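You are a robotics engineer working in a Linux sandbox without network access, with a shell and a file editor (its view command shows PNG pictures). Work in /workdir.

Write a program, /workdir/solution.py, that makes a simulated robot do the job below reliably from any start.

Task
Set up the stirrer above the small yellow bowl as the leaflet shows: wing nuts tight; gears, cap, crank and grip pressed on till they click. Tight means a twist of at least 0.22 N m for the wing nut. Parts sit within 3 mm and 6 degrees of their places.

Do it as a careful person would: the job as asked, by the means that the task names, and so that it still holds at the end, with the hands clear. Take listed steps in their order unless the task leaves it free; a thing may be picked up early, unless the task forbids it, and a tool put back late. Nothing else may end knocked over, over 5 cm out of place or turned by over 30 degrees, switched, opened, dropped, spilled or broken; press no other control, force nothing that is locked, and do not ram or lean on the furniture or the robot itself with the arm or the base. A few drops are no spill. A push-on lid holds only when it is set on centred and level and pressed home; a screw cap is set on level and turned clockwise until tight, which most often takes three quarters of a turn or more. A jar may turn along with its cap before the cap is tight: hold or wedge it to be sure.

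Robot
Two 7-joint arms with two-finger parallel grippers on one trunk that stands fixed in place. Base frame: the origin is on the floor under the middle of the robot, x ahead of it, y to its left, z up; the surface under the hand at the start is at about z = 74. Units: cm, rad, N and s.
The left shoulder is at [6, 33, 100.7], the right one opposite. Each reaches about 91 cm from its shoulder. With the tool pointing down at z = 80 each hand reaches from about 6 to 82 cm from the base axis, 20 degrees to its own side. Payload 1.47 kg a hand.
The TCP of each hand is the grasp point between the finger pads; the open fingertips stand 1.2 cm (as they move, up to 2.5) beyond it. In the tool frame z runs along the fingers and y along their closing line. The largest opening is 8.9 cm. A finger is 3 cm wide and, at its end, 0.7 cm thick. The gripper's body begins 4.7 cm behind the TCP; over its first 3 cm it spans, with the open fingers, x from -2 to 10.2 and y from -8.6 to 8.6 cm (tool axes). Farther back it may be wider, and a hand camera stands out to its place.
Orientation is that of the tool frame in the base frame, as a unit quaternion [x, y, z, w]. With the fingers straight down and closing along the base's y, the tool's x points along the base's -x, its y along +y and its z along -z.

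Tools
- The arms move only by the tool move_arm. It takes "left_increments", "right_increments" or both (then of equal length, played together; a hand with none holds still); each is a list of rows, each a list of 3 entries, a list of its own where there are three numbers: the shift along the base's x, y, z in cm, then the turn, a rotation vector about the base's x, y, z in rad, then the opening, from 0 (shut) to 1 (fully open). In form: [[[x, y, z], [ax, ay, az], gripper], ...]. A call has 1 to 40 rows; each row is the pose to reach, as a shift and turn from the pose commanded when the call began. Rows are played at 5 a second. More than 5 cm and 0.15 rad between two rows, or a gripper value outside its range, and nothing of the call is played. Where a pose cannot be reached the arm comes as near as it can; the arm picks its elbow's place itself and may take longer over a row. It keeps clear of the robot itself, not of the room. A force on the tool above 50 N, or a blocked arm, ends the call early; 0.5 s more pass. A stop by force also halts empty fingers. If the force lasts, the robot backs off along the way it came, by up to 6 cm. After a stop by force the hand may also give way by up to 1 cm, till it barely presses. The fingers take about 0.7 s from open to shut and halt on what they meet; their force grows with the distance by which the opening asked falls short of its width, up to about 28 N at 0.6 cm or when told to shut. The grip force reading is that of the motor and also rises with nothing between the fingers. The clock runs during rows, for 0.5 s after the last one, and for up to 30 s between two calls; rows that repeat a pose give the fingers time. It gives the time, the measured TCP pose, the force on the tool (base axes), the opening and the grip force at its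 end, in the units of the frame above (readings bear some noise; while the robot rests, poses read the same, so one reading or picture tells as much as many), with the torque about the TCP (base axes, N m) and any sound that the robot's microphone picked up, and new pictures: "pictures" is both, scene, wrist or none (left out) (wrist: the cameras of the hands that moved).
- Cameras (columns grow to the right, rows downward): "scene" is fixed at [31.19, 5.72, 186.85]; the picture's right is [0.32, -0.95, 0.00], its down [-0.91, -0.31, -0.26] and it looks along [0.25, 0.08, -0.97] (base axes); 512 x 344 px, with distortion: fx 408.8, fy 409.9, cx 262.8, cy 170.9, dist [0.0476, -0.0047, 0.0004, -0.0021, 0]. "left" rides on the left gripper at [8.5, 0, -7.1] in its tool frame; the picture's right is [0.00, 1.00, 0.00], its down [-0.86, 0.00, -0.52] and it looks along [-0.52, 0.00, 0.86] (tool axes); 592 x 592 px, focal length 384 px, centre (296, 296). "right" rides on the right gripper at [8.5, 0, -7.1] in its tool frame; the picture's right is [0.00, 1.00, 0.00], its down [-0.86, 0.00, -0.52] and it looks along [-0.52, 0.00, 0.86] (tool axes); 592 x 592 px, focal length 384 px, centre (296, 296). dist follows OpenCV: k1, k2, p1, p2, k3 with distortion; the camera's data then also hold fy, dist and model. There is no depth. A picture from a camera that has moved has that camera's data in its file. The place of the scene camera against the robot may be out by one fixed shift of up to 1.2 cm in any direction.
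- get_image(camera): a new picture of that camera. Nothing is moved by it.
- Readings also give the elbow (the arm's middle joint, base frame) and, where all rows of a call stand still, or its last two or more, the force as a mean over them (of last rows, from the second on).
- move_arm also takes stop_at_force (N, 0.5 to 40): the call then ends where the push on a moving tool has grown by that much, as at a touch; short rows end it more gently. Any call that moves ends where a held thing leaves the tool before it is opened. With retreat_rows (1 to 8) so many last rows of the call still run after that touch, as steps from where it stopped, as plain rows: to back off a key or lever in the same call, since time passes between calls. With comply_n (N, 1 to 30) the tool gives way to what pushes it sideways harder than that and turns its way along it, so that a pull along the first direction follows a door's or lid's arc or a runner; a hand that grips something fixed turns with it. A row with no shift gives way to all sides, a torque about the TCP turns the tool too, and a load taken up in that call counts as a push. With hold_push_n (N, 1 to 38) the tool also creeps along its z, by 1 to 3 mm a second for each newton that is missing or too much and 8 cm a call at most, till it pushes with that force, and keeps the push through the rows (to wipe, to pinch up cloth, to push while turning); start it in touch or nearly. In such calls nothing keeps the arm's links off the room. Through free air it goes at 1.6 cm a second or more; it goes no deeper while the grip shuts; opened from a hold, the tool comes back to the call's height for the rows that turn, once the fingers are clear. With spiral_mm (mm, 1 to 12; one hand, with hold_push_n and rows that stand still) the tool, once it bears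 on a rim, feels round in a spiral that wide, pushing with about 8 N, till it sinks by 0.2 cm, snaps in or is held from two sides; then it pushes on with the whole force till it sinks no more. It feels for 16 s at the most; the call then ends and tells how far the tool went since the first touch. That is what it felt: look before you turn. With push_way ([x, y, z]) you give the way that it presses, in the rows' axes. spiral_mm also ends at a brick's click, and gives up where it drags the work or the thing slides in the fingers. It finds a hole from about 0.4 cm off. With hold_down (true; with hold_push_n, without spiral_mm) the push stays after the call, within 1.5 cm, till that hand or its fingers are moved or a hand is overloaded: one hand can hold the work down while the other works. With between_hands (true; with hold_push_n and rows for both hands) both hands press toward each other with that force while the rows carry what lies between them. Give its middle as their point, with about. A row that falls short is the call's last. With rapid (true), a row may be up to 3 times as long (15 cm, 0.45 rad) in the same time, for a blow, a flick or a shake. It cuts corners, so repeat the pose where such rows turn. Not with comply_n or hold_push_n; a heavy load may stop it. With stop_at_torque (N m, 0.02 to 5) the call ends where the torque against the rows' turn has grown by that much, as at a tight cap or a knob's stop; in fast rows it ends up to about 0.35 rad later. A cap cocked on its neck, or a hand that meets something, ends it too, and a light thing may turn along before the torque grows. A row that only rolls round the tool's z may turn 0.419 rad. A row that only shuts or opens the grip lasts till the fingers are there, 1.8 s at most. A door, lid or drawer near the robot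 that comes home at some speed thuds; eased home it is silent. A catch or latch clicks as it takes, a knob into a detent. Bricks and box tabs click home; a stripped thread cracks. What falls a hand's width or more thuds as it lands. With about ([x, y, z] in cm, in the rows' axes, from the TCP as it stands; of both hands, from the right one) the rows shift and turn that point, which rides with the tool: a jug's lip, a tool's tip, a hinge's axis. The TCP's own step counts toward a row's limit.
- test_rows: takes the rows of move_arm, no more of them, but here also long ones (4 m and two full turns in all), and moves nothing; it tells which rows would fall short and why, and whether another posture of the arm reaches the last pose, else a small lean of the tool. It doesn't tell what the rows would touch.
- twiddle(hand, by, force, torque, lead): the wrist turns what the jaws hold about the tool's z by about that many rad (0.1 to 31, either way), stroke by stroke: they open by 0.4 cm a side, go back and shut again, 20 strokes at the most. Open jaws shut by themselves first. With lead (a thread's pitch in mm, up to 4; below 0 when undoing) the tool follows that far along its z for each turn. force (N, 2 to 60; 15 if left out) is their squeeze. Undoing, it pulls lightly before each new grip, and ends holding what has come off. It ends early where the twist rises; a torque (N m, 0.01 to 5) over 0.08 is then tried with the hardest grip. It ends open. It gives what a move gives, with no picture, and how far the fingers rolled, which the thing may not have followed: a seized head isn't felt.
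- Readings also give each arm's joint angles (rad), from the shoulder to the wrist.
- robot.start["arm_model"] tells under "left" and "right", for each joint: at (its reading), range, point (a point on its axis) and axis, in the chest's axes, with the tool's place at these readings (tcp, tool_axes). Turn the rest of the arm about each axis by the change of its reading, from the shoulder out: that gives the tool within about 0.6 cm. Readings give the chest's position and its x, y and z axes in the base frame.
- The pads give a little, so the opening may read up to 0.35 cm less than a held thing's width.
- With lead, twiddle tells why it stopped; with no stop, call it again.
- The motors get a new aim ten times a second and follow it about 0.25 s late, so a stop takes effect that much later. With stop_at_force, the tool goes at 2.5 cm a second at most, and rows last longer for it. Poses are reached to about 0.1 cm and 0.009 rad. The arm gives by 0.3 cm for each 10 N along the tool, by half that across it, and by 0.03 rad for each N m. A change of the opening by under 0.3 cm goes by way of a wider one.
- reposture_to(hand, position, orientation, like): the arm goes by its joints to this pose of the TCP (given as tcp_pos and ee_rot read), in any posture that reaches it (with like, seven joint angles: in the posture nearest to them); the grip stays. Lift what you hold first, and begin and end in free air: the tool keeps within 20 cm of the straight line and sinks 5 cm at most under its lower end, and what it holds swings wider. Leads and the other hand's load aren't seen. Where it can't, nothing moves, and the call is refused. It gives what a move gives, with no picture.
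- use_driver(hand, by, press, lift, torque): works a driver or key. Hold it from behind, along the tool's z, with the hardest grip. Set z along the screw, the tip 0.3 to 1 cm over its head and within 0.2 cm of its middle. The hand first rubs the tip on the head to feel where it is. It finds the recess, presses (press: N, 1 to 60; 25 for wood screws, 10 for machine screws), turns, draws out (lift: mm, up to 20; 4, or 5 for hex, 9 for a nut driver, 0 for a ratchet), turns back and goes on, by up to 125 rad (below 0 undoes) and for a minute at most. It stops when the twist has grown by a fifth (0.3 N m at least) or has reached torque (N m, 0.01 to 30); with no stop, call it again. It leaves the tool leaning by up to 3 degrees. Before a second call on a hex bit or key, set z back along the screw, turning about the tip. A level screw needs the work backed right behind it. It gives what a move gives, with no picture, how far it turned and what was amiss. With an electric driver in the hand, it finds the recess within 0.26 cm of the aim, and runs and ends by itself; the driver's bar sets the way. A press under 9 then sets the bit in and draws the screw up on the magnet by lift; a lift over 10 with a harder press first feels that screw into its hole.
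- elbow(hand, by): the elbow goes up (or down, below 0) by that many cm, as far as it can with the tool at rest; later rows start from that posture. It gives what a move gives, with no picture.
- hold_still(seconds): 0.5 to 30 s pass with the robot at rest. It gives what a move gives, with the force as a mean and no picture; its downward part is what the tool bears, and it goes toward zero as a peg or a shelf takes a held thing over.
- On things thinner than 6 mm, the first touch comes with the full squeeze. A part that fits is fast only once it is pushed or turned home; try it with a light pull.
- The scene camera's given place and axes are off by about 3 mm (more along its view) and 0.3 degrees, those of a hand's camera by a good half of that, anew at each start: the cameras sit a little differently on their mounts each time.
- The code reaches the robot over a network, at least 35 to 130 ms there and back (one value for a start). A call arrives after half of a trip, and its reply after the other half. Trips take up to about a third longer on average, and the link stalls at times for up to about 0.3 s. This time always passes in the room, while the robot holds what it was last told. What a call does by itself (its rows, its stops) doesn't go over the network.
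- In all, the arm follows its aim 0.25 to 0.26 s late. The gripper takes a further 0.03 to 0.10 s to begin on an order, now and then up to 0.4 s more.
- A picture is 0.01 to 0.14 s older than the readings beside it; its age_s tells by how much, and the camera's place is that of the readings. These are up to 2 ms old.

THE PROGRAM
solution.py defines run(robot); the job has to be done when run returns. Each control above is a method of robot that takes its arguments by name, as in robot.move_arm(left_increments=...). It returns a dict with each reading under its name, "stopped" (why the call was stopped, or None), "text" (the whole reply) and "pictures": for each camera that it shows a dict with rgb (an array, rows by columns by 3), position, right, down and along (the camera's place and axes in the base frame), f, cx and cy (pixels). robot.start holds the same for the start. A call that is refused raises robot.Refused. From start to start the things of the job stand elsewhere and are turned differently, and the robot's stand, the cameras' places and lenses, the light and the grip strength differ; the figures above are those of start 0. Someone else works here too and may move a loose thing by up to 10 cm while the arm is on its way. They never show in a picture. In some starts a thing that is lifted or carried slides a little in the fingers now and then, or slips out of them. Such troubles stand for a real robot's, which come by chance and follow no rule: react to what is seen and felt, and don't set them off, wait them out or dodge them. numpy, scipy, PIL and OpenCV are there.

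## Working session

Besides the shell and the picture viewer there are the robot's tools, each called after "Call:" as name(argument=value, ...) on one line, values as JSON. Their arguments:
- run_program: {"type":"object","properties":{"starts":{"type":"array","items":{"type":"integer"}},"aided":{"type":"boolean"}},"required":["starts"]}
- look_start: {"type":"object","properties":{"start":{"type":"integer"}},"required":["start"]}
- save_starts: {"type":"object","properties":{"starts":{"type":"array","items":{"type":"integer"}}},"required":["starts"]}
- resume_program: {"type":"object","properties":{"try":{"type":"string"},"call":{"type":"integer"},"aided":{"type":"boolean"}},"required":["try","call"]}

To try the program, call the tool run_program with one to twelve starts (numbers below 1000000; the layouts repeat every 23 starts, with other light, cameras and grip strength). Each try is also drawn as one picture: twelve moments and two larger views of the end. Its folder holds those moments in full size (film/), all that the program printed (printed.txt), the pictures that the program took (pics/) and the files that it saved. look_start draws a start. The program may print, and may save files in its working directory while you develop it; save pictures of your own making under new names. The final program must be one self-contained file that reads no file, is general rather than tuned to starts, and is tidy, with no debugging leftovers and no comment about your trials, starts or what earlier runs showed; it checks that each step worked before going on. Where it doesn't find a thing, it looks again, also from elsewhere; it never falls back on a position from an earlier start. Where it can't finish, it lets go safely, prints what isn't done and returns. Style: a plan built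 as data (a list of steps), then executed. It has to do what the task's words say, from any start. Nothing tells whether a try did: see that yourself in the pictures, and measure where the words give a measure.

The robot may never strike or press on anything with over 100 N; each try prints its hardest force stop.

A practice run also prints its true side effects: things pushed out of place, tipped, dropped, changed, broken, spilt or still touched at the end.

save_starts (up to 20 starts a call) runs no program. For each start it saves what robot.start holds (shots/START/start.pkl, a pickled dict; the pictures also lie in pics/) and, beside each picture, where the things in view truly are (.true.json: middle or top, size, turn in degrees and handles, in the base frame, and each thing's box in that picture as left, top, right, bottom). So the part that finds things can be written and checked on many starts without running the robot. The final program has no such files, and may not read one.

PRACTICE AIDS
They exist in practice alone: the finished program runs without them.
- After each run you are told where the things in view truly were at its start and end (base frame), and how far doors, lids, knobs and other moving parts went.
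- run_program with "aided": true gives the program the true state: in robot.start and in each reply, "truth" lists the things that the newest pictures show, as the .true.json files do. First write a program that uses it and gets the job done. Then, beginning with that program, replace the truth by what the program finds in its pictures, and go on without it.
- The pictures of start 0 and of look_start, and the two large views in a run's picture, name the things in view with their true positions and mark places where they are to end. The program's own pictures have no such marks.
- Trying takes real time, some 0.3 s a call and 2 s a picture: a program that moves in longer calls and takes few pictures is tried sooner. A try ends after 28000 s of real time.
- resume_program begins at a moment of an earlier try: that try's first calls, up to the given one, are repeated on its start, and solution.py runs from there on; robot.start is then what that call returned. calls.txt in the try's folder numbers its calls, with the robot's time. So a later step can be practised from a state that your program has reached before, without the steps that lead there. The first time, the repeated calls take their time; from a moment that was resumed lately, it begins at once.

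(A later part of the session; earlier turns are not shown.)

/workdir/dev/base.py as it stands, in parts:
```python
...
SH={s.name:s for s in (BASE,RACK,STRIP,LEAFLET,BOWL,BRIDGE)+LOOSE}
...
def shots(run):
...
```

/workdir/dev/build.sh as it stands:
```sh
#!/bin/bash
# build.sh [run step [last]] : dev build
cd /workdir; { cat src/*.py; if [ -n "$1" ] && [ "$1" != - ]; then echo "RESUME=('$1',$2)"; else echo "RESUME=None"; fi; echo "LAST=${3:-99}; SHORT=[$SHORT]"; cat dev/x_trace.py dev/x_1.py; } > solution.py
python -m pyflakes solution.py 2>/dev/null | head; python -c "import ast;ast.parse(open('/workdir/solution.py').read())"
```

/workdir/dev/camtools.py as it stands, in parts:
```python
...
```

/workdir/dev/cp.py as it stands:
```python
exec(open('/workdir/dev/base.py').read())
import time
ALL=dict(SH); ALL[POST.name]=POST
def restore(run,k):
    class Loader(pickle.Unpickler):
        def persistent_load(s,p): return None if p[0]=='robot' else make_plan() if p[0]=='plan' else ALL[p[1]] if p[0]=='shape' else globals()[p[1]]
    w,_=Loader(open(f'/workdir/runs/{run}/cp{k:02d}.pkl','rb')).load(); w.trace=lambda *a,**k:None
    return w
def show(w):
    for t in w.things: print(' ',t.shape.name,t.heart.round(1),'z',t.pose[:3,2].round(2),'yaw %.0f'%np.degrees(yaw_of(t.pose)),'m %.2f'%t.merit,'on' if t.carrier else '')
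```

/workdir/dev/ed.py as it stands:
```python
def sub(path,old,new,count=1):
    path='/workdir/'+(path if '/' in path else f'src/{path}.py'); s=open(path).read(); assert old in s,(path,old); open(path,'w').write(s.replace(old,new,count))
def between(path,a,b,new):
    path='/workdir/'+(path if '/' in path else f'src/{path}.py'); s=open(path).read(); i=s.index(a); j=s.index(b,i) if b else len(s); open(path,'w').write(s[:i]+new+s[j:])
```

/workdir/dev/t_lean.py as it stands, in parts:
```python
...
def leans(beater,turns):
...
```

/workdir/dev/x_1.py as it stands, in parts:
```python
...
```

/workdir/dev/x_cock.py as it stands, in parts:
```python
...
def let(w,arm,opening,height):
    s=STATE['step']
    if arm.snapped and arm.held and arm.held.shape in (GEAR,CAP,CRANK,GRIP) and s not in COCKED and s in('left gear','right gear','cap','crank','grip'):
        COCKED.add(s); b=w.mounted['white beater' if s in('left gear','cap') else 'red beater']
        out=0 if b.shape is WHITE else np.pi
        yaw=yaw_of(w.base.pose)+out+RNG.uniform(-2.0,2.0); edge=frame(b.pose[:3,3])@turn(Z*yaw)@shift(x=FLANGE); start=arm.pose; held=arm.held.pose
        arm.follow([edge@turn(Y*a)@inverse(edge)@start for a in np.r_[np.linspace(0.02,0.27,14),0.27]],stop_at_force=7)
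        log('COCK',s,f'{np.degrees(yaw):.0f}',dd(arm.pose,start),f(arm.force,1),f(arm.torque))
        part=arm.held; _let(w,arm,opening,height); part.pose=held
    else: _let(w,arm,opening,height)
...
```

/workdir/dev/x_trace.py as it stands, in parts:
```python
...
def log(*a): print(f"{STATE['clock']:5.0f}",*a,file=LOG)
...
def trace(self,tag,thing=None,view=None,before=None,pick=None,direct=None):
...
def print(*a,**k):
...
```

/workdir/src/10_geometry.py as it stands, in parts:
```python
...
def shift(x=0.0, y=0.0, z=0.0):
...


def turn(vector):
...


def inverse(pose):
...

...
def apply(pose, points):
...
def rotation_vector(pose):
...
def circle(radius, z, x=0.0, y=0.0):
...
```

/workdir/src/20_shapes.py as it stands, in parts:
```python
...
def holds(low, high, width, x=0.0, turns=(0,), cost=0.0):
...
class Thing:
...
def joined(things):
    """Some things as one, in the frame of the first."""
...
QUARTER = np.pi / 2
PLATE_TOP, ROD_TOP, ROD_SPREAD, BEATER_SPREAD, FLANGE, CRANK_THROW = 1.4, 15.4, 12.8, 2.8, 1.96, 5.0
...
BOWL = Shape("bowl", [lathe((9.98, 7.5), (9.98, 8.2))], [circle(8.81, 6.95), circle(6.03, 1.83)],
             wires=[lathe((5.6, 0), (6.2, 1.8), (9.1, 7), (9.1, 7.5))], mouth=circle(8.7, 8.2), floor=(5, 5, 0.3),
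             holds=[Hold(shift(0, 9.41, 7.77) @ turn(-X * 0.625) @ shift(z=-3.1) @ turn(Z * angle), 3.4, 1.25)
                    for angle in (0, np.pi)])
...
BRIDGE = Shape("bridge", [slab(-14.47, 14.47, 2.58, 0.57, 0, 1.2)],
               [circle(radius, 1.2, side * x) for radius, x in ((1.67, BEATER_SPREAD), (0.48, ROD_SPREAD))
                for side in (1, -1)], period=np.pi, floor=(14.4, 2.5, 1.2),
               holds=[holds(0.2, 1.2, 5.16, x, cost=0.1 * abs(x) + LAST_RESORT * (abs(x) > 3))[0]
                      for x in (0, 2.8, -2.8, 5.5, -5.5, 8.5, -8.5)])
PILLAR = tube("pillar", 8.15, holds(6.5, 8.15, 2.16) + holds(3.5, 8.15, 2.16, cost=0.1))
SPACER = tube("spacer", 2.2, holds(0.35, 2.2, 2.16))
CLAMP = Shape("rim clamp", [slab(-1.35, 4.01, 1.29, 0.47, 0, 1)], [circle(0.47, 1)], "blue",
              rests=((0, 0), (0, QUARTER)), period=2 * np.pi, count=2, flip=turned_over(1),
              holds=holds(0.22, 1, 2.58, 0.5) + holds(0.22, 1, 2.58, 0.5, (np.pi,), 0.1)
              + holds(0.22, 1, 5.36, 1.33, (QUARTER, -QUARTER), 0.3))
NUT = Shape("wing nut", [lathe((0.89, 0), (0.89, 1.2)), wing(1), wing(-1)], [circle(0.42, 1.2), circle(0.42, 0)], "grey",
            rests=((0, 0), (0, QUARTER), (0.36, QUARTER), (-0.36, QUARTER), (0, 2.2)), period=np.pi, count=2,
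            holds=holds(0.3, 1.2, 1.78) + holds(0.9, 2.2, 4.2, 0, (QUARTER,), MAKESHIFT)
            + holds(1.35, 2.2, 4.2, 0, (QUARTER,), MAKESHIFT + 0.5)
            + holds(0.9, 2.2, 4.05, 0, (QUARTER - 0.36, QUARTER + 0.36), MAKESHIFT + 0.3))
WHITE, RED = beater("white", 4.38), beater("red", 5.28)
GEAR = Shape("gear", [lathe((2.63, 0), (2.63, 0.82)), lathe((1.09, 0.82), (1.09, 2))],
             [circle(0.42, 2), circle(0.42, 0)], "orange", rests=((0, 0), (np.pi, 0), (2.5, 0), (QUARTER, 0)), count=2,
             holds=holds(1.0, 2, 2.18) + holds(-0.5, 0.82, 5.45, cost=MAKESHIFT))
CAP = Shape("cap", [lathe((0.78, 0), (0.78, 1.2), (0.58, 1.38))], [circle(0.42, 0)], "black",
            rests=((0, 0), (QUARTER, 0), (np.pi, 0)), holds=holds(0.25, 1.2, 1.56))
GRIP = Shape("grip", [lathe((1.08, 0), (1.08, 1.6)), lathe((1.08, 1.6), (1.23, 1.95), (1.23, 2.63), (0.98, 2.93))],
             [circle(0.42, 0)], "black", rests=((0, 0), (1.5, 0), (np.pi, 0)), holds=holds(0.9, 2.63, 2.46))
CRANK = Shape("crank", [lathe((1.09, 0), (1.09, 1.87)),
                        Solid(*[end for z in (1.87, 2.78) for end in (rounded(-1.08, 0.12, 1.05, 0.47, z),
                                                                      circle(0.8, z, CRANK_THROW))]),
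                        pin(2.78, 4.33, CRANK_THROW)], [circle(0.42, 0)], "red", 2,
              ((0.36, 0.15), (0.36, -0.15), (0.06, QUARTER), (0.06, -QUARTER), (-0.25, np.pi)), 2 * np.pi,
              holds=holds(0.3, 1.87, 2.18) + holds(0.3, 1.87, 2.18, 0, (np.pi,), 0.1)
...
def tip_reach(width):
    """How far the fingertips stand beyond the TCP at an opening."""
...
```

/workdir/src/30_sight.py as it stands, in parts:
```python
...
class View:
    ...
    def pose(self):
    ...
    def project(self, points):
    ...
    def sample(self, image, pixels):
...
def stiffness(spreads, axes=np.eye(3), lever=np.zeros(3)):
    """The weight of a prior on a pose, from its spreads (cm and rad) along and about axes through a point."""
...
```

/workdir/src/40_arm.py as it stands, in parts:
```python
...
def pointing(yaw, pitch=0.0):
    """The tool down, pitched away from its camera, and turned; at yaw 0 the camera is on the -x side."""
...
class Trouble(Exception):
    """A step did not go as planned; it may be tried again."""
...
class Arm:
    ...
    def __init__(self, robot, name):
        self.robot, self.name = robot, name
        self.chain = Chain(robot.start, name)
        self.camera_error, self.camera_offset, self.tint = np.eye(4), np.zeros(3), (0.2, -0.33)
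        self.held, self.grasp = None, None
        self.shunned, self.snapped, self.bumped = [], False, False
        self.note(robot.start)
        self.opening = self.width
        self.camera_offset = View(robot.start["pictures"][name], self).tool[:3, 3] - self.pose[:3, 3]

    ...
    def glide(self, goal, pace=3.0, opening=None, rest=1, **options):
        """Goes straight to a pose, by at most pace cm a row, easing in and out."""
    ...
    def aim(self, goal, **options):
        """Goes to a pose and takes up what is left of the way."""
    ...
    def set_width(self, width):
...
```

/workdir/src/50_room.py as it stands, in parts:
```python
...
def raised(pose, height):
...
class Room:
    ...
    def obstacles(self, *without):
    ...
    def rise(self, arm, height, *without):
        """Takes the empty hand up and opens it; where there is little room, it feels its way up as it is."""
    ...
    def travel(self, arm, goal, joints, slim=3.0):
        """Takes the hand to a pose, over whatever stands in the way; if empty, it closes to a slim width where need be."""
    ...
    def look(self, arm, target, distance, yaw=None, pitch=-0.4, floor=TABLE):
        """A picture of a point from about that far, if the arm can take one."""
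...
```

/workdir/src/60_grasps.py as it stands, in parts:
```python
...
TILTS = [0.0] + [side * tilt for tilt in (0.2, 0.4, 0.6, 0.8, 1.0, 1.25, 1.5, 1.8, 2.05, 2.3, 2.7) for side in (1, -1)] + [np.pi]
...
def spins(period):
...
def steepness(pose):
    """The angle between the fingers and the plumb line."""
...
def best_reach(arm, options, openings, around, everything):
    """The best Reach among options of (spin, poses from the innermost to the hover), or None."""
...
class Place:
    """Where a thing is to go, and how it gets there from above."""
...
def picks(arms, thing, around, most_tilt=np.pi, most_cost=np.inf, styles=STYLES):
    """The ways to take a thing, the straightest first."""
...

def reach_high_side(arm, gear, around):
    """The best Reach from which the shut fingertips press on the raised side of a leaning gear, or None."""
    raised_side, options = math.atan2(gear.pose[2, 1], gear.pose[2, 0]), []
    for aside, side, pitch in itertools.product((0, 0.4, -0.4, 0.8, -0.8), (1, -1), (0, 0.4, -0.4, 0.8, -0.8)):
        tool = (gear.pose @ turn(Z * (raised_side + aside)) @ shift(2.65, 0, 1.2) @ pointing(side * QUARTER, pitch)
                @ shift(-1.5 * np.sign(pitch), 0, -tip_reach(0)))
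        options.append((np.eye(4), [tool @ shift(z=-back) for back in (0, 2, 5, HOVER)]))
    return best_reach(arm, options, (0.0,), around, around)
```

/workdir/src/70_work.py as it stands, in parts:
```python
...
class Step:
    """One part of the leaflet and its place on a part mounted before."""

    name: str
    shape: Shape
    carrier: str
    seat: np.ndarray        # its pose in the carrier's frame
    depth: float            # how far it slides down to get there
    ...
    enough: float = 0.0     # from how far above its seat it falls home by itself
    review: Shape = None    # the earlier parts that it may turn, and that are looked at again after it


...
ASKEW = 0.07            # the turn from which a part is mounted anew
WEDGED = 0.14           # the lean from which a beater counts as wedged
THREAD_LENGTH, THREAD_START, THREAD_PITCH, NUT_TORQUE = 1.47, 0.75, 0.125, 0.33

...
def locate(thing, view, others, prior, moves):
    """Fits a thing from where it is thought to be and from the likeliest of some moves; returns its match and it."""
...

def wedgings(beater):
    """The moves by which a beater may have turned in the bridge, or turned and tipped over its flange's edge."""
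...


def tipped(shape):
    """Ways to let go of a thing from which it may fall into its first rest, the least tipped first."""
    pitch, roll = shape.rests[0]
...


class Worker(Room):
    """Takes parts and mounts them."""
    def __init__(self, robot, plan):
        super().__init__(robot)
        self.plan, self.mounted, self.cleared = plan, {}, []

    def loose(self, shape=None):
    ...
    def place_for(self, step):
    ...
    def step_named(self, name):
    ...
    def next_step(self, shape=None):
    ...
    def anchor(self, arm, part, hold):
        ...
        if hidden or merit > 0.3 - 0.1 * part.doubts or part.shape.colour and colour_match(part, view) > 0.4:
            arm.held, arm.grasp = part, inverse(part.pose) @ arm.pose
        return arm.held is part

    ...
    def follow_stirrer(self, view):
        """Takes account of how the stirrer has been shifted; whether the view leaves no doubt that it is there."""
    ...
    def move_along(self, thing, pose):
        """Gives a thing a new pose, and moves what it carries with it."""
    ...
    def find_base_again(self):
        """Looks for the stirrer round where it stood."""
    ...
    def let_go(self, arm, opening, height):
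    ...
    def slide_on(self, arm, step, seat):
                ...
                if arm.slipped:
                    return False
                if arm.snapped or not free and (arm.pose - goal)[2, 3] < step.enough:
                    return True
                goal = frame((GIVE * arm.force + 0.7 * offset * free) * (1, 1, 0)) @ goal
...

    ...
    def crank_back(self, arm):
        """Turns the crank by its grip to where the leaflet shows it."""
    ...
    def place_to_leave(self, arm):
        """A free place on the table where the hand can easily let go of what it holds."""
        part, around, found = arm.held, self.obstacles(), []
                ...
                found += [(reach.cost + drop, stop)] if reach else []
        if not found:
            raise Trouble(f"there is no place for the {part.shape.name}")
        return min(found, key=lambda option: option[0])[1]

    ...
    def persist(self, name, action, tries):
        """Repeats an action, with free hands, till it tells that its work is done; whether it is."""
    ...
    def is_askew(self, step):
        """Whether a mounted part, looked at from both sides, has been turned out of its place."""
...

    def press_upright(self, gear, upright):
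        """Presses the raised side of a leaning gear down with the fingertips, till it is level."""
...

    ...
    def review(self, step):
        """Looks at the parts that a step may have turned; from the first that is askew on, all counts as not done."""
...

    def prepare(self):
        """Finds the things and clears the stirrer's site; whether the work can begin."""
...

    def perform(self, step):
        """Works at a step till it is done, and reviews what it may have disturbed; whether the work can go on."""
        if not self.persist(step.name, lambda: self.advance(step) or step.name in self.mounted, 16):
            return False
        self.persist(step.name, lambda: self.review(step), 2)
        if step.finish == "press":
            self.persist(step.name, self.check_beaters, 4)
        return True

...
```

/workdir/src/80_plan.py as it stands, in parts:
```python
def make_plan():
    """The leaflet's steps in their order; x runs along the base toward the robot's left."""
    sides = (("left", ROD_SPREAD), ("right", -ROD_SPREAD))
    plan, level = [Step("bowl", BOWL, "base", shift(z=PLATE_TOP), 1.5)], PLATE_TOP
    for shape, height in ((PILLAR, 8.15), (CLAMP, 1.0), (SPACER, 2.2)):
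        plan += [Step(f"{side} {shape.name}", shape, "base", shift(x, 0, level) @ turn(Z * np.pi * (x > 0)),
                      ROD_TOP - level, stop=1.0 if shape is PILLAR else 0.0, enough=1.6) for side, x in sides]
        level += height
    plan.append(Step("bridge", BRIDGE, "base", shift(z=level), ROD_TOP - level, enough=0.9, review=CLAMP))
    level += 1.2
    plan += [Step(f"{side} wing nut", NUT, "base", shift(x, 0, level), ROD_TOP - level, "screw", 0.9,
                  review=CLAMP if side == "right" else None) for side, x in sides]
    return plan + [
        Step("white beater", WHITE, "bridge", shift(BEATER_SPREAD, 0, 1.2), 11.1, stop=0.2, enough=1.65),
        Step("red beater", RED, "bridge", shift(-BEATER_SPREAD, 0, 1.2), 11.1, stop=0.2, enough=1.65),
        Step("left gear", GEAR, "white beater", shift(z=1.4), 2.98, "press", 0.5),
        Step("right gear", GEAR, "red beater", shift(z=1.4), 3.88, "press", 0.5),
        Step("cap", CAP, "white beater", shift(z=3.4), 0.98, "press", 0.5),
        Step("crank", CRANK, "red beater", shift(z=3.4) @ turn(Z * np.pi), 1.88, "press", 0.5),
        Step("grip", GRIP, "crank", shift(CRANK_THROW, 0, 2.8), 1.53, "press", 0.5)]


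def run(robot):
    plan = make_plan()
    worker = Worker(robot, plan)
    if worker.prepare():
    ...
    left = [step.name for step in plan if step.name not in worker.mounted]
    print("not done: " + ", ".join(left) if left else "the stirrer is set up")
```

```bash
cd /workdir; export OMP_NUM_THREADS=1 OPENBLAS_NUM_THREADS=1; cat > dev/t_lean3.py <<'E'
exec(open('/workdir/dev/base.py').read())
pr=stiffness((0.07,0.07,0.03,0.02,0.02,0.1))
def ring(v,pose,r):
    p=v.project(apply(pose,circle(r,2.2))); return v.sample(v.tones,p[None])[0,:,0].clip(0.2,0.45).mean()
for run in sys.argv[1:]:
    S=shots(run)[0]; log=open(f'/workdir/runs/{run}/log.txt').read().splitlines()
    for sh in S:
        if sh['tag']!='lean': continue
        v=sh['view']; v.arm.camera_error=sh['err']; v.arm.tint=sh['tint']
        T=[Thing(SH[n],p) for n,p in sh['things']]; b=next(t for t in T if t.shape.name==sh['shape'])
        st=[t for t in T if t is not b and t.pose[2,3]>b.pose[2,3]+1 and t.pose[2,3]<b.pose[2,3]+7 and (np.linalg.norm((t.pose-b.pose)[:2,3])<1 or t.shape is GRIP and b.shape is RED)]
        st.sort(key=lambda t:t.pose[2,3]); O=[t for t in T if t is not b and t not in st]
        k=next(i for i,l in enumerate(log) if l.endswith(f"#{sh['n']}") and 'lean' in l)
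        t=[l for l in log[:k] if f"T {sh['shape']}" in l][-1].split()[-1]
        M=wedgings(b); s=''
        for drop in 0,1:
            whole=joined([b]+st)
            if drop: whole.shape.wires.append(whole.shape.solids.pop(4))
            up=locate(whole,v,O,pr,M[:11])[0]
            m,seen=locate(whole,v,O,pr,M)
            s+=' | up %.2f best %.2f tilt %2.0f'%(up,m,np.degrees(np.arccos(min(seen.pose[2,2],1))))
        c=[ring(v,m@b.pose,2.5)-ring(v,m@b.pose,3.05) for m in M[5::11]]
        print('true %2s'%t,run[-3:],sh['n'],sh['shape'][:3],len(st),s,'| ring %.3f %.3f'%(c[0],max(c[1:])),np.degrees(rotation_vector(M[5::11][np.argmax(c)])).round())
E
python dev/t_lean3.py 031_start153 031_start154 031_start155 | sort | cut -c1-150
```

```text
true  0 153 69 whi 1  | up 0.55 best 0.55 tilt  0 | up 0.55 best 0.55 tilt  1 | ring 0.233 0.167 [-0.  0. -0.]
true  0 153 74 whi 1  | up 0.46 best 0.46 tilt  1 | up 0.45 best 0.45 tilt  1 | ring 0.194 0.146 [-0.  0. -0.]
true  0 153 80 red 1  | up 0.48 best 0.48 tilt  0 | up 0.17 best 0.17 tilt  0 | ring 0.208 0.122 [-0.  0. -0.]
true  0 153 80 whi 2  | up 0.50 best 0.50 tilt  1 | up 0.45 best 0.45 tilt  1 | ring 0.207 0.135 [-0.  0. -0.]
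true  0 153 88 red 2  | up 0.53 best 0.53 tilt  0 | up 0.74 best 0.74 tilt  0 | ring 0.171 0.112 [-0.  0. -0.]
true  0 153 88 whi 2  | up 0.47 best 0.47 tilt  2 | up 0.38 best 0.38 tilt  1 | ring 0.207 0.129 [-0.  0. -0.]
true  0 153 93 whi 2  | up 0.44 best 0.44 tilt  1 | up 0.38 best 0.38 tilt  1 | ring 0.227 0.157 [-0.  0. -0.]
true  0 153 94 red 3  | up 0.53 best 0.53 tilt  1 | up 0.69 best 0.69 tilt  0 | ring 0.170 0.118 [-0.  0. -0.]
true  0 153 94 whi 2  | up 0.50 best 0.50 tilt  2 | up 0.44 best 0.44 tilt  1 | ring 0.204 0.145 [-0.  0. -0.]
true  0 154 63 whi 1  | up 0.45 best 0.45 tilt  0 | up 0.37 best 0.37 tilt  0 | ring 0.246 0.154 [ 0. -0. -0.]
true  0 154 68 whi 1  | up 0.46 best 0.46 tilt  0 | up 0.37 best 0.37 tilt  0 | ring 0.243 0.148 [ 0.  0. -0.]
true  0 154 69 red 1  | up 0.43 best 0.22 tilt  1 | up 0.39 best 0.39 tilt  1 | ring 0.203 0.198 [ 0.  0. -0.]
true  0 154 69 whi 1  | up 0.45 best 0.45 tilt  0 | up 0.37 best 0.37 tilt  1 | ring 0.221 0.155 [ 0.  0. -0.]
true  0 154 74 red 1  | up 0.54 best 0.54 tilt  1 | up 0.59 best 0.59 tilt  2 | ring 0.209 0.197 [ 0.  0. -0.]
true  0 154 74 whi 2  | up 0.49 best 0.49 tilt  2 | up 0.46 best 0.46 tilt  0 | ring 0.215 0.157 [ 0.  0. -0.]
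true  0 154 79 whi 2  | up 0.47 best 0.47 tilt  2 | up 0.47 best 0.47 tilt  0 | ring 0.247 0.143 [ 0.  0. -0.]
true  0 154 80 red 2  | up 0.56 best 0.56 tilt  1 | up 0.60 best 0.60 tilt  0 | ring 0.182 0.122 [ 0.  0. -0.]
true  0 154 80 whi 2  | up 0.46 best 0.46 tilt  2 | up 0.46 best 0.46 tilt  0 | ring 0.211 0.137 [ 0. -0. -0.]
true  0 154 85 whi 2  | up 0.46 best 0.46 tilt  2 | up 0.51 best 0.51 tilt  0 | ring 0.205 0.142 [ 0. -0. -0.]
true  0 154 86 red 3  | up 0.59 best 0.59 tilt  1 | up 0.67 best 0.67 tilt  0 | ring 0.177 0.134 [ 0.  0. -0.]
true  0 154 86 whi 2  | up 0.46 best 0.46 tilt  2 | up 0.44 best 0.44 tilt  0 | ring 0.212 0.141 [ 0. -0. -0.]
true  0 155 63 whi 1  | up 0.41 best 0.41 tilt  0 | up 0.26 best 0.26 tilt  0 | ring 0.234 0.147 [-0.  0. -0.]
true  0 155 68 whi 1  | up 0.39 best 0.39 tilt  0 | up 0.29 best 0.29 tilt  0 | ring 0.229 0.125 [-0.  0. -0.]
true  0 155 69 red 1  | up 0.41 best 0.41 tilt  0 | up 0.29 best 0.29 tilt  0 | ring 0.202 0.133 [-0.  0. -0.]
true  0 155 69 whi 1  | up 0.41 best 0.41 tilt  0 | up 0.29 best 0.29 tilt  0 | ring 0.208 0.158 [-0.  0. -0.]
true  0 155 75 red 1  | up 0.43 best 0.43 tilt  0 | up 0.34 best 0.34 tilt  0 | ring 0.206 0.129 [ 0.  0. -0.]
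true  0 155 75 whi 2  | up 0.45 best 0.45 tilt  1 | up 0.46 best 0.46 tilt  1 | ring 0.207 0.142 [-0.  0. -0.]
true  0 155 80 red 2  | up 0.58 best 0.58 tilt  1 | up 0.68 best 0.68 tilt  0 | ring 0.181 0.132 [ 0.  0. -0.]
true  0 155 80 whi 2  | up 0.39 best 0.39 tilt  1 | up 0.37 best 0.37 tilt  0 | ring 0.156 0.096 [-0.  0. -0.]
true  0 155 85 whi 2  | up 0.44 best 0.44 tilt  1 | up 0.44 best 0.44 tilt  1 | ring 0.204 0.137 [-0.  0. -0.]
true  0 155 86 whi 2  | up 0.42 best 0.42 tilt  1 | up 0.43 best 0.43 tilt  1 | ring 0.205 0.141 [-0.  0. -0.]
true  0 155 87 whi 2  | up 0.43 best 0.43 tilt  1 | up 0.44 best 0.44 tilt  1 | ring 0.205 0.140 [ 0.  0. -0.]
true  0 155 88 whi 2  | up 0.43 best 0.43 tilt  1 | up 0.45 best 0.45 tilt  1 | ring 0.204 0.138 [ 0.  0. -0.]
true 13 154 85 red 3  | up 0.18 best 0.46 tilt 13 | up 0.18 best 0.43 tilt 13 | ring 0.039 0.155 [ -1. -17.  -0.]
true 13 155 74 whi 2  | up 0.11 best 0.46 tilt 13 | up 0.03 best 0.48 tilt 15 | ring 0.079 0.221 [ 1. 11.  0.]
true 14 153 79 whi 2  | up 0.13 best 0.41 tilt 15 | up 0.04 best 0.53 tilt 16 | ring 0.061 0.202 [-0. 11.  0.]
true 14 153 93 red 3  | up 0.15 best 0.47 tilt 17 | up 0.17 best 0.59 tilt 17 | ring 0.024 0.179 [16.  7. -0.]
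true 14 154 68 red 1  | up 0.13 best 0.37 tilt 13 | up 0.11 best 0.43 tilt 12 | ring 0.104 0.247 [11. -0.  0.]
true 14 155 85 red 3  | up 0.16 best 0.44 tilt 16 | up 0.16 best 0.60 tilt 16 | ring 0.060 0.180 [ 6. 10.  0.]
true 14 155 86 red 3  | up 0.17 best 0.42 tilt 16 | up 0.18 best 0.62 tilt 16 | ring 0.062 0.182 [ 5. 10.  0.]
true 14 155 87 red 3  | up 0.17 best 0.43 tilt 16 | up 0.19 best 0.61 tilt 16 | ring 0.062 0.183 [ 5. 10.  0.]
true 14 155 88 red 3  | up 0.16 best 0.44 tilt 16 | up 0.19 best 0.61 tilt 16 | ring 0.061 0.182 [ 5. 10.  0.]
true 15 153 74 red 1  | up 0.18 best 0.18 tilt  1 | up 0.20 best 0.28 tilt 12 | ring 0.050 0.172 [  0. -11.  -0.]
true 15 154 62 whi 1  | up 0.11 best 0.40 tilt 16 | up 0.09 best 0.46 tilt 17 | ring 0.067 0.244 [ 0. 17.  0.]
true 15 154 79 red 2  | up 0.10 best 0.34 tilt 17 | up 0.16 best 0.35 tilt 11 | ring 0.034 0.192 [17. -2.  0.]
true 15 155 68 red 1  | up 0.13 best 0.38 tilt 16 | up 0.13 best 0.36 tilt 17 | ring 0.060 0.220 [9. 8. 0.]
```

```bash
cd /workdir; export OMP_NUM_THREADS=1 OPENBLAS_NUM_THREADS=1; cat > /tmp/e2.py <<'E'
from ed import *
between('70_work','def wedgings(beater):','def tipped','''def wedging(gear, view):
    """The move, over its flange's edge, by which a view shows a gear's beater to lean in the bridge; or None."""
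    def contrast(move):
        rings = view.project(apply(move @ gear.pose, [circle(radius, 0.8) for radius in (2.5, 3.05)]))
        inside, outside = (view.sample(view.tones, rings)[..., 0] - view.arm.tint[0]).clip(0, 0.25).mean(1)
        return inside - outside

    edges = [gear.carrier.pose @ spin @ shift(x=FLANGE) for spin in spins(np.pi / 8)]
    lean = max((edge @ turn(Y * 0.25) @ inverse(edge) for edge in edges), key=contrast)
    return lean if contrast(lean) > contrast(np.eye(4)) + 0.05 else None


''')
sub('70_work','''WEDGED = 0.14           # the lean from which a beater counts as wedged
''','')
between('60_grasps','def reach_high_side',None,'''def reach_high_side(arm, gear, around):
    """The best Reach from which the shut fingertips press on the raised side of a leaning gear, or None."""
    high, options = math.atan2(gear.pose[2, 1], gear.pose[2, 0]), []
    for aside, roll, side, pitch in itertools.product(*[(0, 0.4, -0.4, 0.8, -0.8)], (0, 0.5), (1, -1), TILTS[:9]):
        spot = gear.pose @ turn(Z * (high + aside)) @ shift(2.65, 0, 1.2) @ turn(Y * roll) @ shift(x=-1.4 * roll)
        tool = spot @ pointing(side * QUARTER, pitch) @ shift(-1.5 * np.sign(pitch), 0, -tip_reach(0))
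        options.append((np.eye(4), [tool @ shift(z=-back) for back in (0, 2, 4, 6)]))
    return best_reach(arm, options, (0.0,), around, around)


''')
sub('60_grasps','itertools.product(*[(0, 0.4, -0.4, 0.8, -0.8)], (0, 0.5)','itertools.product((0, 0.4, -0.4, 0.8, -0.8), (0, 0.5)')
between('70_work','    def press_upright(self','    def prepare(self)','''    def check_clamps(self):
        """Looks at the rim clamps; from the first that is askew on, all counts as not done."""
        for k, step in enumerate(self.plan):
            if step.shape is CLAMP and step.name in self.mounted and self.is_askew(step):
                print(f"{step.name}: it is askew and has to be mounted anew")
                for name in self.mounted.keys() & {later.name for later in self.plan[k:]}:
                    self.mounted.pop(name).carrier = None
        return True

    def press_level(self, gear, lean):
        """Presses the raised side of a leaning gear down with the fingertips, as far as it leans."""
        self.move_along(gear.carrier, lean @ gear.carrier.pose)
        try:
            ways = [(reach_high_side(arm, gear, self.obstacles()), arm) for arm in self.arms]
            reach, arm = min(ways, key=lambda way: way[0].cost if way[0] else np.inf)
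            if not reach:
                raise Trouble("the leaning gear is out of reach")
            self.trace(f"right {arm.name} cost {reach.cost:.2f} steep {steepness(reach.pose):.2f}")
            arm.shunned.append(reach.pose)
            self.travel(arm, reach.hover, reach.joints, 0)
        finally:
            self.move_along(gear.carrier, inverse(lean) @ gear.carrier.pose)
        arm.set_width(0)
        arm.aim(reach.pose @ shift(z=-1), pace=1, stop_at_force=5)
        if not arm.stopped:
            arm.glide(raised(inverse(lean) @ reach.pose, -0.4), pace=0.2, stop_at_force=6)
        self.trace("righted", gear)
        arm.glide(arm.pose @ shift(z=-6), pace=1.5)
        self.rise(arm, 4)

    def check_beaters(self):
        """Looks down on the gears, and rights a beater that is wedged aslant in the bridge."""
        view = self.look(self.active, self.mounted["bridge"].heart + 4 * Z, 22, pitch=-0.5)
        if not view or not self.follow_stirrer(view):
            self.find_base_again()
            raise Trouble("the gears are not in sight")
        for gear in self.mounted.values():
            lean = wedging(gear, view) if gear.shape is GEAR else None
            self.trace(*["lean", Thing(GEAR, gear.pose if lean is None else lean @ gear.pose), view, gear.pose] if gear.shape is GEAR else [""])
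            if lean is not None:
                self.press_level(gear, lean)
                raise Trouble(f"the {gear.carrier.shape.name} stood aslant")
        return True

    def check_crank(self):
        """Looks at the crank, and turns it back by its grip if it is askew."""
        if not self.is_askew(self.step_named("crank")):
            return True
        grip = self.mounted["grip"]
        pick = min(picks(self.arms, grip, self.obstacles(grip), 0.8), key=lambda pick: pick.cost, default=None)
        if pick:
            arm, reach = pick.arm, pick.reach
            self.travel(arm, reach.hover, reach.joints, reach.opening)
            arm.set_width(reach.opening)
            arm.glide(reach.pose, pace=0.5, stop_at_force=5)
            if not arm.stopped:
                arm.set_width(0)
                self.crank_back(arm)
            self.let_go(arm, reach.opening, 3)
        raise Trouble("the crank was askew")

''')
sub('70_work','''        """Works at a step till it is done, and reviews what it may have disturbed; whether the work can go on."""''',
'''        """Works at a step till it is done, and checks what it may have disturbed; whether the work can go on."""''')
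sub('70_work','''        self.persist(step.name, lambda: self.review(step), 2)
        if step.finish == "press":
            self.persist(step.name, self.check_beaters, 4)
''','''        for name, check in step.checks.items():
            self.checked[name] = self.persist(step.name, functools.partial(check, self), 5)
''')
sub('70_work','''    review: Shape = None    # the earlier parts that it may turn, and that are looked at again after it
''','''    checks: dict = field(default_factory=dict)      # what it may disturb, and how that is seen to after it
''')
sub('70_work','self.plan, self.mounted, self.cleared = plan, {}, []','self.plan, self.mounted, self.checked, self.cleared = plan, {}, {}, []')
# bowl
sub('70_work','''            else:
                return False
            spacing = 0.08''','''            else:
                return step.finish == "set" and (arm.pose - goal)[2, 3] < 0.7
            spacing = 0.08''')
sub('70_work','''        if not found:
            raise Trouble(f"there is no place for the {part.shape.name}")
        return min(found, key=lambda option: option[0])[1]''','''        return min(found, key=lambda option: option[0])[1] if found else Place(arm.source, part.shape.period)''')
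sub('70_work','''        """A free place on the table where the hand can easily let go of what it holds."""''',
'''        """A free place on the table where the hand can easily let go of what it holds, or else where that lay."""''')
sub('70_work','''            arm.held, arm.grasp = part, inverse(part.pose) @ arm.pose
        return arm.held is part''','''            arm.held, arm.grasp, arm.source = part, inverse(part.pose) @ arm.pose, part.pose
        return arm.held is part''')
sub('40_arm','self.held, self.grasp = None, None','self.held, self.grasp, self.source = None, None, None')
between('80_plan','def make_plan','def run','''def make_plan():
    """The leaflet's steps in their order; x runs along the base toward the robot's left."""
    sides = (("left", ROD_SPREAD), ("right", -ROD_SPREAD))
    clamps, beaters = {"straight rim clamps": Worker.check_clamps}, {"upright beaters": Worker.check_beaters}
    plan, level = [Step("bowl", BOWL, "base", shift(z=PLATE_TOP), 1.5, enough=0.28)], PLATE_TOP
    for shape, height in ((PILLAR, 8.15), (CLAMP, 1.0), (SPACER, 2.2)):
        plan += [Step(f"{side} {shape.name}", shape, "base", shift(x, 0, level) @ turn(Z * np.pi * (x > 0)),
                      ROD_TOP - level, stop=1.0 if shape is PILLAR else 0.0, enough=1.6) for side, x in sides]
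        level += height
    plan.append(Step("bridge", BRIDGE, "base", shift(z=level), ROD_TOP - level, enough=0.9, checks=clamps))
    level += 1.2
    plan += [Step(f"{side} wing nut", NUT, "base", shift(x, 0, level), ROD_TOP - level, "screw", 0.9,
                  checks=clamps if side == "right" else {}) for side, x in sides]
    return plan + [
        Step("white beater", WHITE, "bridge", shift(BEATER_SPREAD, 0, 1.2), 11.1, stop=0.2, enough=1.65),
        Step("red beater", RED, "bridge", shift(-BEATER_SPREAD, 0, 1.2), 11.1, stop=0.2, enough=1.65),
        Step("left gear", GEAR, "white beater", shift(z=1.4), 2.98, "press", 0.5, checks=beaters),
        Step("right gear", GEAR, "red beater", shift(z=1.4), 3.88, "press", 0.5, checks=beaters),
        Step("cap", CAP, "white beater", shift(z=3.4), 0.98, "press", 0.5, checks=beaters),
        Step("crank", CRANK, "red beater", shift(z=3.4) @ turn(Z * np.pi), 1.88, "press", 0.5, checks=beaters),
        Step("grip", GRIP, "crank", shift(CRANK_THROW, 0, 2.8), 1.53, "press", 0.5,
             checks={**beaters, "crank's turn": Worker.check_crank})]


''')
sub('80_plan','''    print("not done''','''    left += [name for name, passed in worker.checked.items() if not passed]
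    print("not done''')
E
PYTHONPATH=dev python /tmp/e2.py; dev/build.sh; cat > /tmp/t.py <<'E'
exec(open('/workdir/dev/cp.py').read())
for run in '031_start153','031_start154','031_start155','029_start139','029_start150':
    w=restore(run,16); w.plan[:]=make_plan(); st=w.next_step(); g=w.loose(GRIP)[0]; g.pose=w.place_for(st).pose; g.carrier=w.mounted['crank']; s=''
    t0=time.time()
    for name in 'left gear','right gear':
        gear=w.mounted[name]; s+=' |'
        for spin in spins(np.pi/4):
            edge=gear.carrier.pose@spin@shift(x=FLANGE); lean=edge@turn(Y*.25)@inverse(edge)
            w.move_along(gear.carrier,lean@gear.carrier.pose)
            r=[reach_high_side(a,gear,w.obstacles()) for a in w.arms]
            s+=' %.1f'%min(x.cost if x else np.inf for x in r)
            w.move_along(gear.carrier,inverse(lean)@gear.carrier.pose)
    print(run,s,time.time()-t0)
E
python /tmp/t.py
```

```text
031_start153  | 0.3 0.4 0.4 0.3 0.3 0.3 0.3 0.3 | inf 1.0 1.0 0.9 0.7 0.7 0.7 0.8 7.9137938022613525
031_start154  | 0.3 0.2 0.3 0.4 0.4 0.4 0.4 0.2 | inf 1.0 0.9 0.8 0.7 0.8 0.8 0.8 7.764526605606079
031_start155  | 0.3 0.3 0.3 0.3 0.3 0.4 0.4 0.3 | inf 0.8 0.8 0.7 0.6 0.7 0.8 1.1 7.603911638259888
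029_start139  | 0.3 0.3 0.3 0.3 0.3 0.3 0.3 0.4 | inf 1.6 0.9 0.9 0.8 0.9 0.8 1.1 6.5775182247161865
029_start150  | 0.3 0.3 0.3 0.3 0.3 0.3 0.4 0.4 | inf 0.8 0.7 0.7 0.7 0.9 0.9 1.2 7.786086320877075
```

```bash
cd /workdir; export OMP_NUM_THREADS=1 OPENBLAS_NUM_THREADS=1; cat > /tmp/e3.py <<'E'
from ed import *
between('60_grasps','def reach_high_side',None,'''def reach_high_side(arm, gear, around):
    """A Reach from which the shut fingertips press on a leaning gear, as near its highest point as they can; or None."""
    for aside in 0, 0.4, -0.4, 0.8, -0.8, 1.2, -1.2:
        spot = gear.pose @ turn(Z * (math.atan2(gear.pose[2, 1], gear.pose[2, 0]) + aside)) @ shift(2.65, 0, 1.2)
        tools = [spot @ turn(Y * roll) @ shift(x=-1.4 * roll) @ pointing(side * QUARTER, pitch)
                 @ shift(-1.5 * np.sign(pitch), 0, -tip_reach(0))
                 for roll, side, pitch in itertools.product((0, 0.5), (1, -1), TILTS[:9])]
        options = [(np.eye(4), [tool @ shift(z=-back) for back in (0, 2, 4, 6)]) for tool in tools]
        reach = best_reach(arm, options, (0.0,), around, around)
        if reach:
            return reach
    return None


''')
E
PYTHONPATH=dev python /tmp/e3.py; python /tmp/t.py; sed -i 's/RNG.uniform(-2.0,2.0)/RNG.uniform(-2.6,2.6)/' dev/x_cock.py; dev/build.sh; cat dev/x_cock.py >> solution.py
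```

```text
031_start153  | 0.5 0.5 0.5 0.4 0.4 0.4 0.4 0.4 | 1.3 1.0 1.0 0.9 0.7 0.7 0.7 1.4 5.514580011367798
031_start154  | 0.3 0.4 0.5 0.5 0.6 0.5 0.4 0.4 | 1.5 1.3 0.9 0.9 0.7 0.8 0.8 1.3 5.996035814285278
031_start155  | 0.4 0.4 0.4 0.4 0.5 0.5 0.5 0.5 | 1.4 1.4 0.8 0.7 0.6 0.8 0.9 1.1 3.5995090007781982
029_start139  | 0.5 0.4 0.4 0.4 0.4 0.4 0.5 0.6 | 1.6 1.6 1.0 0.9 0.8 0.9 0.9 1.1 4.005184173583984
029_start150  | 0.5 0.4 0.4 0.4 0.4 0.5 0.5 0.5 | 1.8 1.2 0.7 0.7 0.7 0.9 1.0 1.2 3.613802194595337
```

Call:
run_program(starts=[156,157,158,159], aided=true)

```text
start 156: the program ran to its end; ended at 1574 s after 718 calls; force stops 0; side effects: none; picture: runs/032_start156/film.png
truly, at the start (base frame, cm): stirrer base middle [64.1, 23.6, 81.7], turned 90.0 degrees; small folding bowl middle [45.5, 56.4, 78.1], turned -113.0 degrees; stirrer bridge middle [42.2, 25.6, 74.6], turned -97.0 degrees; red beater middle [67.3, 65.6, 75.7], turned 114.0 degrees; long pillar middle [57.5, -7.6, 78.1], turned 139.0 degrees; rim clamp middle [51.6, -1.2, 74.5], turned -121.0 degrees; short spacer middle [42.1, -6.7, 75.1], turned -26.0 degrees; white beater middle [73.6, 45.8, 75.7], turned -2.0 degrees; long pillar middle [47.6, -14.9, 78.1], turned -96.0 degrees; rim clamp middle [41.7, 4.4, 74.5], turned 65.0 degrees; short spacer middle [50.3, 10.8, 75.1], turned 43.0 degrees; wing nut middle [74.1, -4.1, 75.1], turned 103.0 degrees; wing nut middle [56.9, -13.2, 75.1], turned -154.0 degrees; beater gear middle [44.2, -26.6, 75.0], turned -72.0 degrees; beater gear middle [57.1, -20.9, 75.0], turned 1.0 degrees; spindle cap middle [79.2, -14.9, 74.7], turned -146.0 degrees
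truly, at the end (base frame, cm): stirrer base middle [64.0, 23.6, 81.7], turned 90.0 degrees; small folding bowl middle [63.9, 23.7, 79.5], turned 156.0 degrees; stirrer bridge middle [64.0, 23.5, 87.3], turned -90.0 degrees; red beater middle [63.4, 21.8, 86.8], turned -162.0 degrees; long pillar middle [64.0, 10.7, 79.5], turned -148.0 degrees; rim clamp middle [64.1, 35.0, 84.0], turned -90.0 degrees; white beater middle [64.0, 26.4, 84.4], turned -163.0 degrees; long pillar middle [64.1, 36.4, 79.5], turned 19.0 degrees; rim clamp middle [64.1, 12.1, 84.0], turned 89.0 degrees; wing nut middle [64.0, 10.8, 89.0], turned -132.0 degrees; wing nut middle [64.0, 36.4, 89.0], turned 165.0 degrees; beater gear middle [65.0, 18.7, 91.0], turned -23.0 degrees; beater gear middle [64.0, 26.4, 90.3], turned 140.0 degrees; spindle cap middle [64.0, 26.4, 92.1], turned -38.0 degrees; stirrer crank middle [66.4, 15.2, 92.0], turned -72.0 degrees; crank grip middle [67.7, 12.0, 92.0], turned -122.0 degrees
the stirrer is set up

start 157: the program ran to its end; ended at 1185 s after 627 calls; force stops 0; side effects: none; picture: runs/032_start157/film.png
truly, at the start (base frame, cm): stirrer base middle [50.0, 20.0, 81.7], turned -90.0 degrees; small folding bowl middle [39.8, 52.6, 78.1], turned -172.0 degrees; stirrer bridge middle [31.9, 20.8, 74.6], turned -85.0 degrees; red beater middle [63.8, 56.5, 75.8], turned -21.0 degrees; long pillar middle [42.5, -1.7, 78.1], turned 108.0 degrees; rim clamp middle [62.5, 4.6, 74.5], turned 144.0 degrees; short spacer middle [37.8, -4.5, 75.1], turned 179.0 degrees; white beater middle [53.3, 66.5, 75.7], turned -175.0 degrees; long pillar middle [29.5, -19.6, 78.1], turned 146.0 degrees; rim clamp middle [34.0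, -12.7, 74.5], turned 25.0 degrees; short spacer middle [57.5, -31.0, 75.1], turned -21.0 degrees; wing nut middle [50.3, -21.1, 75.1], turned -77.0 degrees; wing nut middle [44.4, -19.9, 75.1], turned 75.0 degrees; beater gear middle [28.8, 0.2, 75.0], turned -115.0 degrees; beater gear middle [43.8, -8.9, 75.0], turned 90.0 degrees; spindle cap middle [33.8, -6.7, 74.7], turned -176.0 degrees
truly, at the end (base frame, cm): stirrer base middle [49.8, 19.9, 81.7], turned -90.0 degrees; small folding bowl middle [49.9, 19.7, 79.5], turned 81.0 degrees; stirrer bridge middle [49.8, 20.0, 87.3], turned 90.0 degrees; red beater middle [49.9, 17.2, 84.9], turned -89.0 degrees; long pillar middle [49.9, 32.7, 79.5], turned -133.0 degrees; rim clamp middle [49.9, 31.5, 84.0], turned -88.0 degrees; white beater middle [49.9, 22.8, 84.4], turned -134.0 degrees; long pillar middle [49.8, 7.2, 79.5], turned 88.0 degrees; rim clamp middle [49.8, 8.4, 84.0], turned 90.0 degrees; wing nut middle [49.8, 7.1, 89.0], turned -142.0 degrees; wing nut middle [49.8, 32.7, 89.0], turned 141.0 degrees; beater gear middle [49.9, 17.2, 90.3], turned -77.0 degrees; beater gear middle [49.9, 22.8, 90.3], turned 61.0 degrees; spindle cap middle [49.9, 22.8, 92.1], turned -110.0 degrees; stirrer crank middle [49.9, 14.9, 93.5], turned -89.0 degrees; crank grip middle [49.9, 12.2, 95.7], turned 117.0 degrees
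the stirrer is set up

start 158: the program ran to its end; ended at 1218 s after 666 calls; force stops 0; side effects: none; picture: runs/032_start158/film.png
truly, at the start (base frame, cm): stirrer base middle [50.0, 30.0, 81.7], turned -90.0 degrees; small folding bowl middle [39.1, 63.6, 78.1], turned -51.0 degrees; stirrer bridge middle [33.6, 30.5, 74.6], turned -87.0 degrees; red beater middle [58.2, 73.6, 75.7], turned -96.0 degrees; long pillar middle [46.6, 4.2, 79.1], turned 49.0 degrees; rim clamp middle [45.7, 5.5, 74.5], turned -92.0 degrees; short spacer middle [26.8, 22.6, 75.1], turned -154.0 degrees; white beater middle [37.3, 41.3, 77.1], turned -84.0 degrees; long pillar middle [44.0, -1.9, 78.1], turned -153.0 degrees; rim clamp middle [61.4, 28.4, 74.5], turned -99.0 degrees; short spacer middle [64.6, 0.2, 75.1], turned 78.0 degrees; wing nut middle [30.9, -5.0, 75.1], turned -40.0 degrees; wing nut middle [33.0, -17.3, 75.1], turned 163.0 degrees; beater gear middle [36.6, 5.5, 75.0], turned -163.0 degrees; beater gear middle [52.1, -21.1, 75.0], turned -88.0 degrees; spindle cap middle [29.2, -12.1, 74.7], turned -136.0 degrees
truly, at the end (base frame, cm): stirrer base middle [49.9, 30.0, 81.7], turned -90.0 degrees; small folding bowl middle [49.9, 30.0, 79.5], turned -98.0 degrees; stirrer bridge middle [49.9, 30.1, 87.3], turned -90.0 degrees; red beater middle [49.9, 27.3, 84.9], turned -104.0 degrees; long pillar middle [49.9, 42.8, 79.5], turned 175.0 degrees; rim clamp middle [49.9, 41.6, 84.0], turned -90.0 degrees; white beater middle [49.8, 32.9, 84.4], turned -136.0 degrees; long pillar middle [50.0, 17.2, 79.5], turned 135.0 degrees; rim clamp middle [50.0, 18.5, 84.0], turned 90.0 degrees; wing nut middle [49.9, 42.8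, 89.0], turned -19.0 degrees; wing nut middle [50.0, 17.2, 89.0], turned 135.0 degrees; beater gear middle [49.8, 32.9, 90.3], turned -110.0 degrees; beater gear middle [49.9, 27.3, 90.3], turned -112.0 degrees; spindle cap middle [49.8, 32.9, 92.1], turned -107.0 degrees; stirrer crank middle [49.9, 25.0, 93.5], turned -89.0 degrees; crank grip middle [50.0, 22.3, 95.7], turned -26.0 degrees
the stirrer is set up

start 159: the program ran to its end; ended at 1333 s after 665 calls; force stops 0; side effects: none; picture: runs/032_start159/film.png
truly, at the start (base frame, cm): stirrer base middle [50.0, 20.0, 81.7], turned -90.0 degrees; small folding bowl middle [41.7, 50.9, 78.1], turned 81.0 degrees; stirrer bridge middle [34.0, 20.0, 74.6], turned -90.0 degrees; red beater middle [60.6, 57.8, 75.7], turned 14.0 degrees; long pillar middle [45.7, -20.7, 78.1], turned 166.0 degrees; rim clamp middle [44.9, -5.7, 74.5], turned -93.0 degrees; short spacer middle [72.5, -12.0, 75.1], turned 47.0 degrees; white beater middle [35.9, 34.3, 76.3], turned 120.0 degrees; long pillar middle [49.1, -13.2, 78.1], turned -64.0 degrees; rim clamp middle [30.9, -20.3, 74.5], turned -157.0 degrees; short spacer middle [62.2, 13.2, 75.1], turned 136.0 degrees; wing nut middle [27.7, -5.9, 75.1], turned -85.0 degrees; wing nut middle [65.5, -2.4, 75.1], turned 165.0 degrees; beater gear middle [34.9, -6.8, 75.0], turned 22.0 degrees; beater gear middle [46.2, -27.8, 75.0], turned 39.0 degrees; spindle cap middle [51.0, -7.7, 74.7], turned -94.0 degrees
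truly, at the end (base frame, cm): stirrer base middle [49.9, 20.0, 81.7], turned -90.0 degrees; small folding bowl middle [49.9, 20.2, 79.5], turned 55.0 degrees; stirrer bridge middle [49.9, 20.0, 87.3], turned -90.0 degrees; red beater middle [49.9, 17.2, 84.9], turned -176.0 degrees; long pillar middle [49.9, 7.2, 79.5], turned 119.0 degrees; rim clamp middle [50.0, 8.5, 84.0], turned 88.0 degrees; short spacer middle [49.9, 7.3, 85.6], turned 68.0 degrees; white beater middle [49.9, 22.8, 84.4], turned -144.0 degrees; long pillar middle [49.8, 32.8, 79.5], turned 65.0 degrees; rim clamp middle [49.9, 31.5, 84.0], turned -90.0 degrees; short spacer middle [49.8, 32.9, 85.6], turned 158.0 degrees; wing nut middle [49.9, 32.8, 89.0], turned -32.0 degrees; wing nut middle [50.0, 7.2, 89.0], turned 106.0 degrees; beater gear middle [49.9, 22.8, 90.3], turned 29.0 degrees; beater gear middle [49.9, 17.2, 90.3], turned 162.0 degrees; spindle cap middle [49.9, 22.8, 92.1], turned -75.0 degrees
the stirrer is set up
```

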